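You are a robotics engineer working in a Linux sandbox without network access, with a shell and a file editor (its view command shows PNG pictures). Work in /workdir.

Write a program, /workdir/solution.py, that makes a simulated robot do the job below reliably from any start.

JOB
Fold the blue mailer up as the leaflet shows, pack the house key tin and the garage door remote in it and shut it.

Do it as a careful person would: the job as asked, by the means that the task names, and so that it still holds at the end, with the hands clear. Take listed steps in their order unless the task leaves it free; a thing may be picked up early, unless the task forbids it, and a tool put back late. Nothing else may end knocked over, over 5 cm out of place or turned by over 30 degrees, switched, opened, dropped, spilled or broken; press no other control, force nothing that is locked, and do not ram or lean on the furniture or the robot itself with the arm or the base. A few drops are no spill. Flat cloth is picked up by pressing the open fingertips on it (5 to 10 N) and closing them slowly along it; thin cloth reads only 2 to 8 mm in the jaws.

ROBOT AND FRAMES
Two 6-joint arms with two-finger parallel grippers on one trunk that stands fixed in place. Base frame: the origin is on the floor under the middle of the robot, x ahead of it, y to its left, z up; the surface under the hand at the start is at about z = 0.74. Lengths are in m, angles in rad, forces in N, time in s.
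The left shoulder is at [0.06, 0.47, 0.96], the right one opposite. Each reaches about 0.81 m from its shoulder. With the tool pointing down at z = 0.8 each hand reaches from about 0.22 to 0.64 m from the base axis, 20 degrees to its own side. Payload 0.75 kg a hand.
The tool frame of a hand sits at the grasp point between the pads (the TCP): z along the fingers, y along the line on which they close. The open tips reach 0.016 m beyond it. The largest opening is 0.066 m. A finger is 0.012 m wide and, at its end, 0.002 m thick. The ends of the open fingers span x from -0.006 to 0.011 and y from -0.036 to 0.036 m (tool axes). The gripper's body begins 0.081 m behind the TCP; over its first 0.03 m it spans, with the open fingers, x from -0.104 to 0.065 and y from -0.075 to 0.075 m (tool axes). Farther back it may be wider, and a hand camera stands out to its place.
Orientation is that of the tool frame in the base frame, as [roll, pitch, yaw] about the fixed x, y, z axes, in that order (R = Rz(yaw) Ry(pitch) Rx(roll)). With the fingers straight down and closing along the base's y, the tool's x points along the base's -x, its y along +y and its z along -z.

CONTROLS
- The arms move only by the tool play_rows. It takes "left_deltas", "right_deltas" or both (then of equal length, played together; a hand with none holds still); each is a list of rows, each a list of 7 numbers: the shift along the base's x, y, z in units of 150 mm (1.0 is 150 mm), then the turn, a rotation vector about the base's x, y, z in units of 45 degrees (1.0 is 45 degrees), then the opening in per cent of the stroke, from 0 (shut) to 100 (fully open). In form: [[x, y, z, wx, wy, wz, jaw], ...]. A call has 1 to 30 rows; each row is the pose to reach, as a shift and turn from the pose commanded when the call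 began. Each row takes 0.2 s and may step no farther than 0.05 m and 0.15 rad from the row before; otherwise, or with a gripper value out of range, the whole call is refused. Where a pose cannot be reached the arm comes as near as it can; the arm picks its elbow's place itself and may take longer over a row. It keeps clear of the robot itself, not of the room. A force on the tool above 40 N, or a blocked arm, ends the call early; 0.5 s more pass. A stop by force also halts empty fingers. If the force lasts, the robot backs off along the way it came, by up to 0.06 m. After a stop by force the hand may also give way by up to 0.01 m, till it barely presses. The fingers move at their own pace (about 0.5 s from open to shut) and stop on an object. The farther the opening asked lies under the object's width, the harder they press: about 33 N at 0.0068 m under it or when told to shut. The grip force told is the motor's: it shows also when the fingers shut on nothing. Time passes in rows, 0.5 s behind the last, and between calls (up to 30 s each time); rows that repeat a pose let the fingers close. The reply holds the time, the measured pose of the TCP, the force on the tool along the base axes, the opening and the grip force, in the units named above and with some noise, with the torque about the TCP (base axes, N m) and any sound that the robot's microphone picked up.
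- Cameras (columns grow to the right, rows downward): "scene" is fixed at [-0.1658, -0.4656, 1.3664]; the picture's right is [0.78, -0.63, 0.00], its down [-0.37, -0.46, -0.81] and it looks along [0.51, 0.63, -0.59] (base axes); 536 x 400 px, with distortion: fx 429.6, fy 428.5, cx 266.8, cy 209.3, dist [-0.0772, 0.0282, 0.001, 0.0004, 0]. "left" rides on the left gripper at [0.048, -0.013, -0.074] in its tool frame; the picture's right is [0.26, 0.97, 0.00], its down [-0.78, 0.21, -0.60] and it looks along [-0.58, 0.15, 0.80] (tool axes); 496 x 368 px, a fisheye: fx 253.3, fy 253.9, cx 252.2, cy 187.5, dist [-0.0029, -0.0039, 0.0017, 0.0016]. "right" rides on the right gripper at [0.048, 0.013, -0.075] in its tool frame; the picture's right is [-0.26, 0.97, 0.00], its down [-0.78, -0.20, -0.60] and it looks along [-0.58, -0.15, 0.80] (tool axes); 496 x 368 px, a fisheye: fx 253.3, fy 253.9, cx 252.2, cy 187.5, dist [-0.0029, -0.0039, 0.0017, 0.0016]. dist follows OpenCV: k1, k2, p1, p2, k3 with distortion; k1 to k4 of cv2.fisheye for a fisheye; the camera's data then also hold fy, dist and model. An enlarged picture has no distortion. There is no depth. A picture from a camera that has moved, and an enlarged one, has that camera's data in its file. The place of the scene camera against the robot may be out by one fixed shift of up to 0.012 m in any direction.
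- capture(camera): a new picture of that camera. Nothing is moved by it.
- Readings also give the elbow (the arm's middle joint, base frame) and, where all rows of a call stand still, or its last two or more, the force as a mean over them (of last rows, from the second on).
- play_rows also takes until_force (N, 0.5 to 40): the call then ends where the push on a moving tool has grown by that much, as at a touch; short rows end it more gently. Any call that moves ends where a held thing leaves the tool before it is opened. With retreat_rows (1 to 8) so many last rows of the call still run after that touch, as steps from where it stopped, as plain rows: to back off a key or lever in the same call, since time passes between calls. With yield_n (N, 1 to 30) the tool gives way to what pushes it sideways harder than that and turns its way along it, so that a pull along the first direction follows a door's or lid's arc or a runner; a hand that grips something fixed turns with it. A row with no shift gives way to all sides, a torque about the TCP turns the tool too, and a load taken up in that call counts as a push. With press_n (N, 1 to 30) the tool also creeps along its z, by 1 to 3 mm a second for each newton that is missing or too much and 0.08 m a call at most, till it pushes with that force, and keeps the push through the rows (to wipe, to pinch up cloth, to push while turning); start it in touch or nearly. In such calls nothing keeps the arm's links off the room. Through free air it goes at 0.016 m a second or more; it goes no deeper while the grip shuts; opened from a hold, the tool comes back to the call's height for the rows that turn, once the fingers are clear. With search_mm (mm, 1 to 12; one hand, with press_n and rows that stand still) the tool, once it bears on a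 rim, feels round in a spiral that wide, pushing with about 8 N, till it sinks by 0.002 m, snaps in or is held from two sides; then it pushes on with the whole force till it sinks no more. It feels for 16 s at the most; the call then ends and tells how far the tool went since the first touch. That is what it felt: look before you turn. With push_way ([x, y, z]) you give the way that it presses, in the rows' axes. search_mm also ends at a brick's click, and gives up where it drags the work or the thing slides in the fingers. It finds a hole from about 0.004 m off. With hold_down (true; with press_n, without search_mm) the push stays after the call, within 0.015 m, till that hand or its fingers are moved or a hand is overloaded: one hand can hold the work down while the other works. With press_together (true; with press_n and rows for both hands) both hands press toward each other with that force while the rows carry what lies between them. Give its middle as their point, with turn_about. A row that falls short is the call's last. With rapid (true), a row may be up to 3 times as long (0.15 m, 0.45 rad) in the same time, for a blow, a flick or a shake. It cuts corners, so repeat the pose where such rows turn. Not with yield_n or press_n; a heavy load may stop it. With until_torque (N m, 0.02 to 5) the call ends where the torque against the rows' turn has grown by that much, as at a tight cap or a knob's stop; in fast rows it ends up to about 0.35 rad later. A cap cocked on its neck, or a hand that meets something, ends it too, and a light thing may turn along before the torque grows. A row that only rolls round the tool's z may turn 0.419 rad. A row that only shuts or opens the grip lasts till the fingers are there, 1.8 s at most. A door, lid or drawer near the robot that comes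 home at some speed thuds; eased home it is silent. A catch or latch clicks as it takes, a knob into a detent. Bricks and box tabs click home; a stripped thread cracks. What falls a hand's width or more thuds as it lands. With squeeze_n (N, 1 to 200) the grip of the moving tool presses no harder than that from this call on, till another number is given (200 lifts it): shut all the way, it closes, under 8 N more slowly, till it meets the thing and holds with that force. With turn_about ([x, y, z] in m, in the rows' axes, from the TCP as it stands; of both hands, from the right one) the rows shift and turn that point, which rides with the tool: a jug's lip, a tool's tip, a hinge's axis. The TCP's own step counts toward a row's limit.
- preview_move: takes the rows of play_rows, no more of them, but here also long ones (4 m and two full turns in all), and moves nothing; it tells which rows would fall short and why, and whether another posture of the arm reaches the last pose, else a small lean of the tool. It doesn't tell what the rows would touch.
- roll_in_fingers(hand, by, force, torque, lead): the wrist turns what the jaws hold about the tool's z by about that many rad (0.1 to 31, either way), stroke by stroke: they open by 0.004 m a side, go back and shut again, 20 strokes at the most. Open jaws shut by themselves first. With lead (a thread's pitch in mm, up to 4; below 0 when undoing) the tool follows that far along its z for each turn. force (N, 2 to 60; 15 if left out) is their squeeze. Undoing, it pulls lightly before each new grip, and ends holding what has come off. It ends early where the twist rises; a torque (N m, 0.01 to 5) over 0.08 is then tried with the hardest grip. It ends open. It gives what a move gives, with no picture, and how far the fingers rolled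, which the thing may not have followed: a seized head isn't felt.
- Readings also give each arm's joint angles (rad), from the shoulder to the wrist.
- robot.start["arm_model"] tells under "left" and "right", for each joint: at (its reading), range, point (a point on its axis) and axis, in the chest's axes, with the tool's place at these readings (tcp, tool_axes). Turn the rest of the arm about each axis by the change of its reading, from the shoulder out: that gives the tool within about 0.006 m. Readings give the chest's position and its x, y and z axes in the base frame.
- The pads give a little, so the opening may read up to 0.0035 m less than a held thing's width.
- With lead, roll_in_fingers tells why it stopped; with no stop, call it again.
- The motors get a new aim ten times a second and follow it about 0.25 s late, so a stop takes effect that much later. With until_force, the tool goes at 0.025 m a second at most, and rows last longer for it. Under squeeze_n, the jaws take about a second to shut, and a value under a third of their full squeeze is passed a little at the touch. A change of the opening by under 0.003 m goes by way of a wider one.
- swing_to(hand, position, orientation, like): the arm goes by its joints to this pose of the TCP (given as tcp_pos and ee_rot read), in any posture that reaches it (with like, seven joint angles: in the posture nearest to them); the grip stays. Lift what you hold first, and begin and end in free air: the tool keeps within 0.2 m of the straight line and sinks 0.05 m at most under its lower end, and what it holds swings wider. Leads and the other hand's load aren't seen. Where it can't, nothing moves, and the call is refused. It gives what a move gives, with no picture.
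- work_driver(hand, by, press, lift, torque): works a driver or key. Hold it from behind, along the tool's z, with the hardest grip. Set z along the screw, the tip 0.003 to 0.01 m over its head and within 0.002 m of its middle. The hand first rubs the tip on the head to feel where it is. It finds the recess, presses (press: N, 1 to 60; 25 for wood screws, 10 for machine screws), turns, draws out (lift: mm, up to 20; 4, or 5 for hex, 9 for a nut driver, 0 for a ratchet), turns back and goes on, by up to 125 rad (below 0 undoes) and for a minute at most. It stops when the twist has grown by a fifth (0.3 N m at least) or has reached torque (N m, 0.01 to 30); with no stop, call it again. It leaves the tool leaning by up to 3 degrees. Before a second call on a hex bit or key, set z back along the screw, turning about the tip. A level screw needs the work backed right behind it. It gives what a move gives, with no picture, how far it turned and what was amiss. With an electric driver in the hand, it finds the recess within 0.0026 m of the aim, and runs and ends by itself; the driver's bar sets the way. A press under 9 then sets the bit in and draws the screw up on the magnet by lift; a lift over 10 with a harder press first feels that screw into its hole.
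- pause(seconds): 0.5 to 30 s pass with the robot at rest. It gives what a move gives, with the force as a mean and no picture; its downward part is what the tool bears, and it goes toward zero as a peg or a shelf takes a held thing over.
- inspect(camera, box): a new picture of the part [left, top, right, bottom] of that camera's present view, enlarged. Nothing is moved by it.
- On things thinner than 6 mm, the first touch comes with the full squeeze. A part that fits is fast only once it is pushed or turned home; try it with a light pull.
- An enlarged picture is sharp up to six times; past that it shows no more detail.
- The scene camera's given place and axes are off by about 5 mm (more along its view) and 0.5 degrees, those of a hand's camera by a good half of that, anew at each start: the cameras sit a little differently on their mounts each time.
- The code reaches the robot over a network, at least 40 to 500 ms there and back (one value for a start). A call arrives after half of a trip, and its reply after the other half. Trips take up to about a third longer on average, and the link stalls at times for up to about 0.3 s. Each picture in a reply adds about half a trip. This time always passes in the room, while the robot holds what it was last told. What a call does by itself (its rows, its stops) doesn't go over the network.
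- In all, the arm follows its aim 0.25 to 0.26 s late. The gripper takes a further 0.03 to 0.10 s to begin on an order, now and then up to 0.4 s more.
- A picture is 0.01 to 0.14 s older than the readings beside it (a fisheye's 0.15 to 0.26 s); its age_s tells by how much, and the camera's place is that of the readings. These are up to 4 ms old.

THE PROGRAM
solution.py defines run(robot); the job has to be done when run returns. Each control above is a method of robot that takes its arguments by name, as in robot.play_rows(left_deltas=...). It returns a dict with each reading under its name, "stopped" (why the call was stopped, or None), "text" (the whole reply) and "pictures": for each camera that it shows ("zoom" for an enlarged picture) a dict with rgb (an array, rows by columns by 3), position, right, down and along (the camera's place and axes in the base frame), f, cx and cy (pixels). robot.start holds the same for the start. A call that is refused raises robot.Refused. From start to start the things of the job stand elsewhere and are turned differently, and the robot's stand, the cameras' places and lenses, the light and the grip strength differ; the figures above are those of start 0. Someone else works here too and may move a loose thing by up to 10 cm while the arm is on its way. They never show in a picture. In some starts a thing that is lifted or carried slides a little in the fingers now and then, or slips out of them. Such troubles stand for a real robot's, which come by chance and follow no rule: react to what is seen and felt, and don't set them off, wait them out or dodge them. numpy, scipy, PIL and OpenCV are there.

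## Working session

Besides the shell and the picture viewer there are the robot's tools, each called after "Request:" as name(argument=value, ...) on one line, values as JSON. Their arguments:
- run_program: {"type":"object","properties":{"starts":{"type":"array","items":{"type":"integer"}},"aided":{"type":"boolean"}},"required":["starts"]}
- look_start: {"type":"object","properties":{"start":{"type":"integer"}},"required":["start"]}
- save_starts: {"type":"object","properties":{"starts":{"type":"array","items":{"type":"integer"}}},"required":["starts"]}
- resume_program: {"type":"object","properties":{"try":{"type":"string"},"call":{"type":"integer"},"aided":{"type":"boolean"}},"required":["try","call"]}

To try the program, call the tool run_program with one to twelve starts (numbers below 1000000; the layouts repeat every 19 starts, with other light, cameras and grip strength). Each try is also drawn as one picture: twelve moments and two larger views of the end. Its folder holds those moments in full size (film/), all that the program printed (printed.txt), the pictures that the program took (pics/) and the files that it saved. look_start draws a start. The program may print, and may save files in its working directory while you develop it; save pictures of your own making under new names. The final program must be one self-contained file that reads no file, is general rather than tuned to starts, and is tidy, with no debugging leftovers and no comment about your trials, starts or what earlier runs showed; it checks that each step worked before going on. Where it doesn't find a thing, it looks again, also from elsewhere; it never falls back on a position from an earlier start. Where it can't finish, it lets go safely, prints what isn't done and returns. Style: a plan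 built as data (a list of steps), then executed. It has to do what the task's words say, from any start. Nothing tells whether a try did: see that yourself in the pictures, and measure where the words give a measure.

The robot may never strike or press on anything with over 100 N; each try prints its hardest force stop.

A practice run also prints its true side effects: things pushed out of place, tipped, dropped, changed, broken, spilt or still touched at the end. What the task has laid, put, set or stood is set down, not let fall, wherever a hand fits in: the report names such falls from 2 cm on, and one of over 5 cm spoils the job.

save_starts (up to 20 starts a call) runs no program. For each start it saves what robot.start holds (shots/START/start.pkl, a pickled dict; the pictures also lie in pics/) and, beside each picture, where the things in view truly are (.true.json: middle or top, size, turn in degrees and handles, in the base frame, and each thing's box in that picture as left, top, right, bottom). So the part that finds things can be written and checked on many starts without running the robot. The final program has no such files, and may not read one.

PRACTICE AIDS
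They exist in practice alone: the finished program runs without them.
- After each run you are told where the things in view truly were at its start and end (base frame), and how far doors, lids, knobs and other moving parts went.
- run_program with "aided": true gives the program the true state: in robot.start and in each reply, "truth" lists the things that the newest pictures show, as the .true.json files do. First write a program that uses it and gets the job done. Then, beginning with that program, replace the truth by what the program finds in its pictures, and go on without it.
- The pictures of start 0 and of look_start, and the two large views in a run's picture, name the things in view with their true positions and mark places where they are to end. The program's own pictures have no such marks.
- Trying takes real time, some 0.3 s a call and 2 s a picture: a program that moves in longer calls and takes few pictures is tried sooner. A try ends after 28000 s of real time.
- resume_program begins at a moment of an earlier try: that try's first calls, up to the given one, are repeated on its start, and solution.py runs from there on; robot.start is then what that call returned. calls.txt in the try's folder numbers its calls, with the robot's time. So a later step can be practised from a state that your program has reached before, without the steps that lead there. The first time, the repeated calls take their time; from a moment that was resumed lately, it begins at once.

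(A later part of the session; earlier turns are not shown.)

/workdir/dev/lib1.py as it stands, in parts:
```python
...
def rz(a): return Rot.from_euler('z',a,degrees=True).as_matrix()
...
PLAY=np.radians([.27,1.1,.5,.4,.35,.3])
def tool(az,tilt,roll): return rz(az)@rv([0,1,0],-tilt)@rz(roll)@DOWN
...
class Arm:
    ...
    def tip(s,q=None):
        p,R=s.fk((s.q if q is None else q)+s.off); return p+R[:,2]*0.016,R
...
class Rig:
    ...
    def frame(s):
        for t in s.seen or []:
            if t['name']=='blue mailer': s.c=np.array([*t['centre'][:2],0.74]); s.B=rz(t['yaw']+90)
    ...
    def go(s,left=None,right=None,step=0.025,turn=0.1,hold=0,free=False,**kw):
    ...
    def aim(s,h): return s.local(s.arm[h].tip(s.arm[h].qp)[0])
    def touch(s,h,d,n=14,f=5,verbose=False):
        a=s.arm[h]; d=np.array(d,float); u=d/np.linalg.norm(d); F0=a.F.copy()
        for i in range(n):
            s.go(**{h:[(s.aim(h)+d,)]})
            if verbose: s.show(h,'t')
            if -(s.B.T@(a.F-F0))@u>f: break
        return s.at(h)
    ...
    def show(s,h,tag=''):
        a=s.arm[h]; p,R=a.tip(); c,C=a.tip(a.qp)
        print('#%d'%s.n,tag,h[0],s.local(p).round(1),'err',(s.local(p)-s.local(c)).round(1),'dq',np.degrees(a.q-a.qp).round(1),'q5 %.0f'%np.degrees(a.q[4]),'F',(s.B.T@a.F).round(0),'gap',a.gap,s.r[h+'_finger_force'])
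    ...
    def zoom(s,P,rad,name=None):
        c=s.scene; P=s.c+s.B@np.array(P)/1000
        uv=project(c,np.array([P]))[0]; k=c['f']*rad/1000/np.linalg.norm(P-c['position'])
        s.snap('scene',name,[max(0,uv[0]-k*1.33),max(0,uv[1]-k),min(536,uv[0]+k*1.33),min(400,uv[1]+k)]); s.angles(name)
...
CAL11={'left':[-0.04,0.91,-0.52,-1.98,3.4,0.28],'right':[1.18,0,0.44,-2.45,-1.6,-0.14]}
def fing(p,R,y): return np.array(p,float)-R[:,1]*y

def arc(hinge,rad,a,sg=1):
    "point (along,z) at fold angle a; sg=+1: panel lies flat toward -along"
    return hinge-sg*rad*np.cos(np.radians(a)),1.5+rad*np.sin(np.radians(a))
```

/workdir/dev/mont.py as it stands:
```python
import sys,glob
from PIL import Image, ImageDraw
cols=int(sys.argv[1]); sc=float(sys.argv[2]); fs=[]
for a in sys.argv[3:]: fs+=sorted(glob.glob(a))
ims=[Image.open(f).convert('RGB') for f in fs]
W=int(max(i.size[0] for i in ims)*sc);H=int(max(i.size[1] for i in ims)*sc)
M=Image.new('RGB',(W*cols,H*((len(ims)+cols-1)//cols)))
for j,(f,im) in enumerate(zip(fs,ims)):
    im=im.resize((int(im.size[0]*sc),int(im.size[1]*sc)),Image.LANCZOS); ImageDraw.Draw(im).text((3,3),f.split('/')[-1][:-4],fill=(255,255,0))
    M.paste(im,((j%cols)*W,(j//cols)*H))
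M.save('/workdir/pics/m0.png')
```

```bash
cd /workdir; tail -32 runs/008_start11/solution.py | head -40; cat > dev/e7.py <<'EOF'

def run(robot):
    st=pickle.load(open('/workdir/shots/11/start.pkl','rb'))
    print([k for k in robot.start])
    g=Rig(robot,CAL11,st['arm_model'],st['pictures']['scene']); g.c=np.array([0.375,0.057,0.74]); g.B=rz(-5)
    a=g.arm['right']; a.qp=a.q-np.radians([-1.1,-1.,0.6,-1.6,-1.,0.7]); a.qc=a.qp+PLAY*np.array([1,0,0,0,0,0]); 
    RR=tool(90,50,-90); sg=-np.sign(RR[2,1]); U=20
    F=lambda v,z,R=RR:(fing((U,v,z),R,sg*33),)
    at=lambda:(g.at('right')+RR[:,1]*sg*33).round(1)
    print(at(),g.aim('right')+RR[:,1]*sg*33)
    g.go(right=[F(*arc(-148,47,a)) for a in (45,55,65)],step=0.004); g.show('right'); print(at()); g.zoom((0,-140,20),110,'a')
    g.go(right=[F(*arc(-148,75,60)),F(-215,30)],step=0.01); g.zoom((0,-140,20),110,'b')
    if not any(t.get('now',0)>5 for t in g.seen): return
    R2=tool(90,45,0)
    g.go(right=[((0,-240,40),),((0,-230,25),R2,0)],free=True)
    for k,(v,z) in enumerate([(-150,25),(-125,25),(-105,25),(-90,25),(-75,25)]):
        g.go(right=[((0,-200,8),),((0,v-25,10),),((0,v,z),)],step=0.012); g.show('right'); g.zoom((0,-110,30),110,'c%d'%k)
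        g.go(right=[((0,v-40,12),),((0,-200,10),)],step=0.02,free=True); g.zoom((0,-110,30),110,'d%d'%k)
    robot.pause(seconds=20); g.zoom((0,-110,30),110,'e')
    g.show('left')
EOF
cat dev/lib1.py dev/e7.py > solution.py
```

```text
        pic=r['pictures']['zoom' if box is not None else cam]
        if 'truth' in r: s.seen=r['truth']
        if name:
            cv2.imwrite(name+'.png',pic['rgb'][...,::-1])
            pickle.dump((pic,{k:v for k,v in s.r.items() if k!='pictures'},r.get('truth')),open(name+'.pkl','wb'))
        return pic
    def zoom(s,P,rad,name=None):
        c=s.scene; P=s.c+s.B@np.array(P)/1000
        uv=project(c,np.array([P]))[0]; k=c['f']*rad/1000/np.linalg.norm(P-c['position'])
        s.snap('scene',name,[max(0,uv[0]-k*1.33),max(0,uv[1]-k),min(536,uv[0]+k*1.33),min(400,uv[1]+k)]); s.angles(name)
    def angles(s,tag=''):
        print('  ',tag,' '.join('%s=%.0f'%(''.join(w[0] for w in t['name'].split()[2:]),t['now']) for t in sorted(s.seen or [],key=lambda t:t['name']) if 'now' in t and 'mailer' in t['name'] and abs(t['now'])>0.5),[(t['centre'],t['yaw'],t['tilt']) for t in s.seen or [] if t['name']=='blue mailer'])
CAL11={'left':[-0.04,0.91,-0.52,-1.98,3.4,0.28],'right':[1.18,0,0.44,-2.45,-1.6,-0.14]}
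def fing(p,R,y): return np.array(p,float)-R[:,1]*y
def run(robot):
    g=Rig(robot,CAL11); g.frame()
    RL=tool(-60,8,60)
    RR=tool(90,50,-90)   # fingers point to +v, close in the vertical plane
    y=33*np.sign(-RR[2,1]); off=fing((0,0,0),RR,y)
    g.go(left=[((0,20,60),RL,0)],right=[((22,-200,150),),(fing((18,-215,40),RR,y),RR,66)],free=True)
    g.go(left=[((0,20,12),)],right=[(fing((18,-212,10),RR,y),)],free=True); g.show('left'); g.show('right')
    g.go(left=[((0,20,7),)],right=[(fing((18,-210,5),RR,y),)],free=True); g.show('left'); g.show('right')
    g.touch('left',(0,0,-1.5),f=10,verbose=True)
    z=(g.touch('right',(0,0,-1),f=4,verbose=True)-off)[2]; print('z',z)
    for v in (-208,-206,-204,-202,-200,-198,-196):
        g.go(right=[(fing((18,v,z+0.7),RR,y),)],step=0.003); g.show('right',v)
        if v%4==0: g.snap('right','b%d'%-v); g.angles()
        if (g.B.T@g.arm['right'].F)[1]<-14: break
    for dv,zz in ((0.5,3),(1,7),(2,12),(6,22),(20,35)):
        g.go(right=[(fing((18,v+dv,z+zz),RR,y),)],step=0.003); g.show('right',v); g.snap('right','c%02d'%zz); g.angles()
    g.zoom((0,-150,0),100,'z%d'%zz)
    g.show('left')
```

Request:
resume_program(try="008_start11", call=38, aided=true)

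```text
start 11: the program ran to its end; ended at 94 s after 27 calls; force stops 0; side effects: keybox is still touched; picture: runs/015_start11/film.png
truly, at the start (base frame, m): blue mailer middle [0.37, 0.053, 0.741], turned -97.0 degrees; house key tin middle [0.443, 0.358, 0.748], turned 157.0 degrees; blue mailer inside top [0.373, 0.052, 0.743], turned -97.0 degrees; garage door remote middle [0.381, -0.262, 0.748], turned -5.0 degrees; blue mailer right wall top middle [0.353, -0.091, 0.741], turned to -0.0 degrees (shut 90.0, open 0.0); blue mailer right outer wall middle [0.356, -0.059, 0.741], turned to -0.0 degrees (shut 90.0, open 0.0); blue mailer right inner wall middle [0.349, -0.122, 0.741], turned to -0.0 degrees (shut 90.0, open 0.0); blue mailer right front ear middle [0.284, -0.038, 0.741], turned to -0.0 degrees (shut 90.0, open 0.0); blue mailer right back ear middle [0.431, -0.055, 0.741], turned to 0.0 degrees (shut 90.0, open 0.0); blue mailer front wall middle [0.295, 0.062, 0.741], turned to 0.0 degrees (shut 90.0, open 0.0); blue mailer back wall middle [0.445, 0.044, 0.741], turned to -0.0 degrees (shut 90.0, open 0.0); blue mailer right lid wing middle [0.507, -0.057, 0.741], turned to 0.0 degrees (shut 90.0, open 0.0); blue mailer lid middle [0.518, 0.035, 0.741], turned to -0.0 degrees (shut 90.0, open 0.0); blue mailer left front ear middle [0.308, 0.161, 0.741], turned to -0.0 degrees (shut 90.0, open 0.0); blue mailer left outer wall middle [0.383, 0.164, 0.741], turned to -0.0 degrees (shut 90.0, open 0.0); blue mailer left wall top middle [0.387, 0.197, 0.741], turned to -0.0 degrees (shut 90.0, open 0.0)
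truly, at the end (base frame, m): blue mailer middle [0.382, 0.068, 0.741], turned -88.0 degrees; house key tin middle [0.443, 0.358, 0.748], turned 157.0 degrees; blue mailer inside top [0.386, 0.068, 0.743], turned -88.0 degrees; garage door remote middle [0.381, -0.262, 0.748], turned -5.0 degrees; blue mailer back wall middle [0.458, 0.07, 0.742], turned to 0.0 degrees (shut 90.0, open 0.0); blue mailer front wall middle [0.307, 0.066, 0.742], turned to 0.3 degrees (shut 90.0, open 0.0); blue mailer right inner wall middle [0.386, -0.077, 0.807], turned to 28.1 degrees (shut 90.0, open 0.0); blue mailer right wall top middle [0.386, -0.064, 0.779], turned to 1.4 degrees (shut 90.0, open 0.0); blue mailer right outer wall middle [0.385, -0.038, 0.759], turned to 37.8 degrees (shut 90.0, open 0.0); blue mailer left outer wall middle [0.379, 0.181, 0.742], turned to 0.5 degrees (shut 90.0, open 0.0); blue mailer left back ear middle [0.453, 0.17, 0.742], turned to 0.1 degrees (shut 90.0, open 0.0); blue mailer right back ear middle [0.459, -0.03, 0.742], turned to 0.0 degrees (shut 90.0, open 0.0); blue mailer left front ear middle [0.306, 0.166, 0.742], turned to 0.1 degrees (shut 90.0, open 0.0); blue mailer right front ear middle [0.311, -0.034, 0.742], turned to 0.1 degrees (shut 90.0, open 0.0); blue mailer left wall top middle [0.378, 0.213, 0.742], turned to -0.2 degrees (shut 90.0, open 0.0); blue mailer lid middle [0.532, 0.072, 0.742], turned to -0.0 degrees (shut 90.0, open 0.0)
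truly, parts that move: blue mailer right wall top turns from 90 (shut) to 0 (open) degrees: -0 at the start, -0.1 to 10.5 on the way, 1.4 at the end; blue mailer right outer wall turns from 90 (shut) to 0 (open) degrees: -0 at the start, -0.1 to 80.8 on the way, 37.8 at the end; blue mailer right inner wall turns from 90 (shut) to 0 (open) degrees: -0 at the start, -0 to 60.2 on the way, 28.1 at the end; blue mailer right front ear turns from 90 (shut) to 0 (open) degrees: -0 at the start, -0 to 0.2 on the way, 0.1 at the end; blue mailer right back ear turns from 90 (shut) to 0 (open) degrees: 0 at the start, 0 to 0 on the way, 0 at the end; blue mailer front wall turns from 90 (shut) to 0 (open) degrees: 0 at the start, 0 to 0.3 on the way, 0.3 at the end; blue mailer back wall turns from 90 (shut) to 0 (open) degrees: -0 at the start, -0 to 0.1 on the way, 0 at the end; blue mailer right lid wing turns from 90 (shut) to 0 (open) degrees: 0 at the start, 0 to 0 on the way, 0 at the end
['stopped', 'text', 't', 'left_tcp_pos', 'left_ee_rot', 'left_ft_force', 'left_moment', 'left_finger_gap', 'left_finger_force', 'left_joint angles', 'left_elbow', 'right_tcp_pos', 'right_ee_rot', 'right_ft_force', 'right_moment', 'right_finger_gap', 'right_finger_force', 'right_joint angles', 'right_elbow', 'chest position', 'chest axes', 'taken', 'truth', 'pictures', 'arm_model']
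[  13.1 -192.4   40.3] [   7.1462 -182.9494   39.0068]
#1  r [  25.7 -146.    81.7] err [ 5.7  0.6 12.3] dq [-0.2 -1.6 -0.4 -1.7 -0.6  1.3] q5 36 F [-1. -6.  2.] gap 0.0657 0.0
[  25.7 -167.3   56.4]
   a riw=60 rwt=7 [([0.379, 0.061, 0.741], -92.0, 0)]
   b riw=28 row=1 [([0.379, 0.061, 0.741], -92.0, 0)]
#6  r [  -0.1 -153.3   21.4] err [-0.1 -3.3 -3.6] dq [-0.1  0.2  0.5  0.8 -0.4 -1.4] q5 34 F [-1. -1. -3.] gap 0.0 23.1
   c0 riw=48 row=9 rwt=8 [([0.379, 0.06, 0.741], -92.0, 0)]
   d0 riw=28 row=1 rwt=1 [([0.379, 0.06, 0.741], -92.0, 0)]
#10  r [   8.6 -137.3   16.3] err [  8.6 -12.3  -8.7] dq [-1.3  0.5  0.5 -0.8 -1.1 -0.4] q5 32 F [ -2. -17.   2.] gap 0.0 23.0
   c1 low=1 riw=47 row=18 rwt=10 [([0.381, 0.064, 0.741], -90.0, 0)]
   d1 low=1 riw=28 row=6 rwt=1 [([0.381, 0.064, 0.741], -90.0, 0)]
#14  r [   7.3 -110.9   24.2] err [ 7.3 -5.9 -0.8] dq [-0.7 -0.3  0.3 -0.2 -0.9 -0.6] q5 31 F [ 2. -7.  1.] gap 0.0 22.6
   c2 low=1 riw=28 row=45 rwt=2 [([0.384, 0.071, 0.741], -88.0, 0)]
   d2 low=1 riw=29 row=19 rwt=1 [([0.383, 0.07, 0.741], -88.0, 0)]
#18  r [  1.5 -91.1  20.3] err [ 1.5 -1.1 -4.7] dq [-0.   0.5 -0.4 -0.7 -0.5  0.1] q5 30 F [-1. -2. -2.] gap 0.0 22.5
   c3 riw=28 row=61 rwt=3 [([0.383, 0.069, 0.741], -88.0, 0)]
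   d3 riw=28 row=27 rwt=1 [([0.383, 0.069, 0.741], -88.0, 0)]
#22  r [  3.6 -78.8  20.5] err [ 3.6 -3.8 -4.5] dq [-0.4  0.3  0.1 -0.1 -0.6 -0.4] q5 29 F [-2. -4.  1.] gap 0.0 22.7
   c4 riw=28 row=81 rwt=1 [([0.383, 0.069, 0.741], -88.0, 0)]
   d4 riw=28 row=38 rwt=1 [([0.382, 0.069, 0.741], -88.0, 0)]
   e riw=28 row=38 rwt=1 [([0.382, 0.068, 0.741], -88.0, 0)]
#26  l [ 4.9 13.4  0.9] err [3.8 1.2 0.1] dq [-0.3  0.1 -0.2 -0.2 -0.2 -0.2] q5 40 F [ 1.  5. 12.] gap 0.0 23.2
```

```bash
cd /workdir
tail -3 runs/015_start11/calls.txt; cat > dev/e8.py <<'EOF'

def run(robot):
    st=pickle.load(open('/workdir/shots/11/start.pkl','rb'))
    g=Rig(robot,CAL11,st['arm_model'],st['pictures']['scene']); g.c=np.array([0.382,0.068,0.74]); g.B=rz(2)
    a=g.arm['left']; a.qp=a.q+np.radians([0,1.5,0.6,0,0,0]); a.qc=a.qp+np.radians([0,1.1,.5,0,0,0])
    RL=tool(-70,25,0); R2=tool(90,25,0)
    g.go(left=[((0,15,50),),((0,120,40),RL),((0,120,12),)],right=[((0,-170,12),tool(90,40,0))],free=True)
    g.touch('left',(0,0,-3),f=11); g.show('left')
    g.zoom((0,-50,30),130); g.frame()
    P=lambda a,r=40:((0,*arc(-83.2,r,a)),R2)
    g.go(right=[((0,-115,12),)]+[P(a) for a in (50,70)],step=0.015)
    for k,top in enumerate((110,135,155,170,180)):
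        g.go(right=[P(a) for a in range(70,top,20)]+[P(top)],step=0.015); g.show('right'); g.zoom((0,-50,30),130,'c%d'%k)
        g.go(right=[P(a) for a in range(top-20,60,-20)]+[P(55)],step=0.025); g.zoom((0,-50,30),130,'d%d'%k)
    g.go(right=[((0,-150,60),),((0,-150,160),),((0,-20,160),tool(90,5,0)),((0,-20,40),)],free=True)
    for k,top in enumerate((60,30,10)):
        g.go(right=[P(a,45)[:1] for a in range(110,top,-20)]+[P(top+10,45)[:1]],step=0.015); g.show('right'); g.zoom((0,-50,30),130,'e%d'%k)
        g.go(right=[P(a,45)[:1] for a in range(top+20,130,20)],step=0.025); g.zoom((0,-50,30),130,'f%d'%k)
EOF
cat dev/lib1.py dev/e8.py > solution.py
```

```text
63 72.9 s inspect
64 93.7 s pause
65 93.9 s inspect
```

Request:
resume_program(try="015_start11", call=65, aided=true)

```text
start 11: the program crashed; ended at 130 s after 33 calls; force stops 0; side effects: keybox left side is still touched; picture: runs/016_start11/film.png
truly, at the start (base frame, m): blue mailer middle [0.37, 0.053, 0.741], turned -97.0 degrees; house key tin middle [0.443, 0.358, 0.748], turned 157.0 degrees; blue mailer inside top [0.373, 0.052, 0.743], turned -97.0 degrees; garage door remote middle [0.381, -0.262, 0.748], turned -5.0 degrees; blue mailer right wall top middle [0.353, -0.091, 0.741], turned to -0.0 degrees (shut 90.0, open 0.0); blue mailer right outer wall middle [0.356, -0.059, 0.741], turned to -0.0 degrees (shut 90.0, open 0.0); blue mailer right inner wall middle [0.349, -0.122, 0.741], turned to -0.0 degrees (shut 90.0, open 0.0); blue mailer right front ear middle [0.284, -0.038, 0.741], turned to -0.0 degrees (shut 90.0, open 0.0); blue mailer right back ear middle [0.431, -0.055, 0.741], turned to 0.0 degrees (shut 90.0, open 0.0); blue mailer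 front wall middle [0.295, 0.062, 0.741], turned to 0.0 degrees (shut 90.0, open 0.0); blue mailer back wall middle [0.445, 0.044, 0.741], turned to -0.0 degrees (shut 90.0, open 0.0); blue mailer right lid wing middle [0.507, -0.057, 0.741], turned to 0.0 degrees (shut 90.0, open 0.0); blue mailer lid middle [0.518, 0.035, 0.741], turned to -0.0 degrees (shut 90.0, open 0.0); blue mailer left front ear middle [0.308, 0.161, 0.741], turned to -0.0 degrees (shut 90.0, open 0.0); blue mailer left outer wall middle [0.383, 0.164, 0.741], turned to -0.0 degrees (shut 90.0, open 0.0); blue mailer left wall top middle [0.387, 0.197, 0.741], turned to -0.0 degrees (shut 90.0, open 0.0)
truly, at the end (base frame, m): blue mailer middle [0.407, 0.095, 0.742], turned -76.0 degrees; house key tin middle [0.443, 0.358, 0.748], turned 157.0 degrees; blue mailer inside top [0.411, 0.096, 0.743], turned -76.0 degrees; garage door remote middle [0.381, -0.262, 0.748], turned -5.0 degrees; blue mailer left outer wall middle [0.381, 0.204, 0.741], turned to 0.1 degrees (shut 90.0, open 0.0); blue mailer right wall top middle [0.429, 0.006, 0.803], turned to 0.6 degrees (shut 90.0, open 0.0); blue mailer right outer wall middle [0.428, 0.01, 0.771], turned to 82.1 degrees (shut 90.0, open 0.0); blue mailer left wall top middle [0.374, 0.236, 0.742], turned to 1.2 degrees (shut 90.0, open 0.0); blue mailer right front ear middle [0.359, -0.02, 0.742], turned to 0.1 degrees (shut 90.0, open 0.0); blue mailer right inner wall middle [0.427, 0.015, 0.832], turned to 27.3 degrees (shut 90.0, open 0.0); blue mailer left front ear middle [0.312, 0.175, 0.742], turned to 1.3 degrees (shut 90.0, open 0.0); blue mailer left inner wall middle [0.366, 0.266, 0.742], turned to 0.0 degrees (shut 90.0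, open 0.0); blue mailer back wall middle [0.481, 0.113, 0.742], turned to 0.0 degrees (shut 90.0, open 0.0); blue mailer right back ear middle [0.503, 0.015, 0.742], turned to 0.1 degrees (shut 90.0, open 0.0); blue mailer front wall middle [0.334, 0.077, 0.742], turned to 0.1 degrees (shut 90.0, open 0.0); blue mailer left lid wing middle [0.531, 0.22, 0.742], turned to 1.3 degrees (shut 90.0, open 0.0)
truly, parts that move: blue mailer right wall top turns from 90 (shut) to 0 (open) degrees: -0 at the start, -0 to 11.5 on the way, 0.6 at the end; blue mailer right outer wall turns from 90 (shut) to 0 (open) degrees: -0 at the start, -0.1 to 142.2 on the way, 82.1 at the end; blue mailer right inner wall turns from 90 (shut) to 0 (open) degrees: -0 at the start, -0 to 60.2 on the way, 27.3 at the end; blue mailer right front ear turns from 90 (shut) to 0 (open) degrees: -0 at the start, -0 to 0.1 on the way, 0.1 at the end; blue mailer right back ear turns from 90 (shut) to 0 (open) degrees: 0 at the start, 0 to 0.1 on the way, 0.1 at the end; blue mailer front wall turns from 90 (shut) to 0 (open) degrees: 0 at the start, 0 to 0.4 on the way, 0.1 at the end; blue mailer back wall turns from 90 (shut) to 0 (open) degrees: -0 at the start, -0 to 0.1 on the way, 0 at the end; blue mailer right lid wing turns from 90 (shut) to 0 (open) degrees: 0 at the start, 0 to 0 on the way, 0 at the end
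1 -0.4 -0.5  1.4 -0.1 -1.3] q5 17 F [-6.  4. 14.] gap 0.0001 23.0
   None riw=28 row=27 rwt=1 [([0.386, 0.081, 0.742], -85.0, 0)]
#14  r [  3.2 -74.6  33.6] err [ 3.2 -5.1 -5.5] dq [-0.6  0.6 -0.1 -0.1  0.2 -0.7] q5 47 F [-3. -6.  1.] gap 0.0 22.5
   c0 lbe=1 lfe=1 riw=28 row=112 rwt=1 [([0.387, 0.081, 0.742], -85.0, 0)]
   d0 lbe=1 lfe=1 riw=28 row=66 rwt=1 [([0.387, 0.081, 0.742], -85.0, 0)]
#18  r [  2.2 -59.9  24.3] err [ 2.2 -5.  -5.5] dq [-0.5  0.6 -0.1 -0.2  0.4 -0.4] q5 47 F [-6. -8.  3.] gap 0.0 22.7
   c1 lbe=1 lfe=1 riw=28 row=139 rwt=1 [([0.387, 0.08, 0.741], -85.0, 0)]
   d1 lbe=1 lfe=1 riw=28 row=72 rwt=1 [([0.387, 0.08, 0.742], -85.0, 0)]
#22  r [ 10.3 -54.9  22.9] err [10.3 -8.   4.5] dq [-1.1 -0.6  0.2 -0.6  0.  -0.9] q5 47 F [ -8. -19.  14.] gap 0.0 22.4
   c2 lbe=1 lfe=1 lwt=1 riw=28 row=142 rwt=1 [([0.393, 0.084, 0.741], -83.0, 0)]
   d2 lbe=1 lfe=1 lwt=1 riw=28 row=77 rwt=1 [([0.393, 0.084, 0.742], -83.0, 0)]
#26  r [ 14.9 -51.1  22.2] err [14.9 -7.3 13.7] dq [-1.4 -1.4  0.1 -0.3  0.1 -0.7] q5 46 F [-11. -23.  21.] gap 0.0 22.3
   c3 lbe=1 lfe=1 lwt=1 riw=28 row=142 rwt=1 [([0.402, 0.09, 0.741], -79.0, 0)]
   d3 lbe=1 lfe=1 lwt=1 riw=28 row=80 rwt=1 [([0.401, 0.089, 0.742], -80.0, 0)]
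#30  r [ 14.4 -48.9  21.3] err [14.4 -5.7 19.8] dq [-1.3 -2.1  0.3 -0.4  0.3 -0.8] q5 46 F [-11. -24.  24.] gap 0.0 22.8
   c4 lbe=1 lfe=1 lwt=1 riw=28 row=142 rwt=1 [([0.41, 0.096, 0.741], -76.0, 0)]
   d4 lbe=1 lfe=1 lwt=1 riw=27 row=82 rwt=1 [([0.407, 0.095, 0.742], -76.0, 0)]
Traceback (most recent call last):
  File "solution.py", line 136, in run
    g.go(right=[((0,-150,60),),((0,-150,160),),((0,-20,160),tool(90,5,0)),((0,-20,40),)],free=True)
    ~~~~^^^^^^^^^^^^^^^^^^^^^^^^^^^^^^^^^^^^^^^^^^^^^^^^^^^^^^^^^^^^^^^^^^^^^^^^^^^^^^^^^^^^^^^^^^^
  File "solution.py", line 68, in go
    P={h:s.path(s.arm[h],w,step,turn) for h,w in (('left',left),('right',right)) if w}
         ~~~~~~^^^^^^^^^^^^^^^^^^^^^^
  File "solution.py", line 64, in path
    if (q<a.lim[:,0]).any() or (q>a.lim[:,1]).any(): raise RuntimeError('limit %s %s'%(a.name,np.degrees(q)))
                                                     ^^^^^^^^^^^^^^^^^^^^^^^^^^^^^^^^^^^^^^^^^^^^^^^^^^^^^^^^
RuntimeError: limit right [ 56.0839  78.4959   0.1866   5.4718  98.5297 -37.1708]
```

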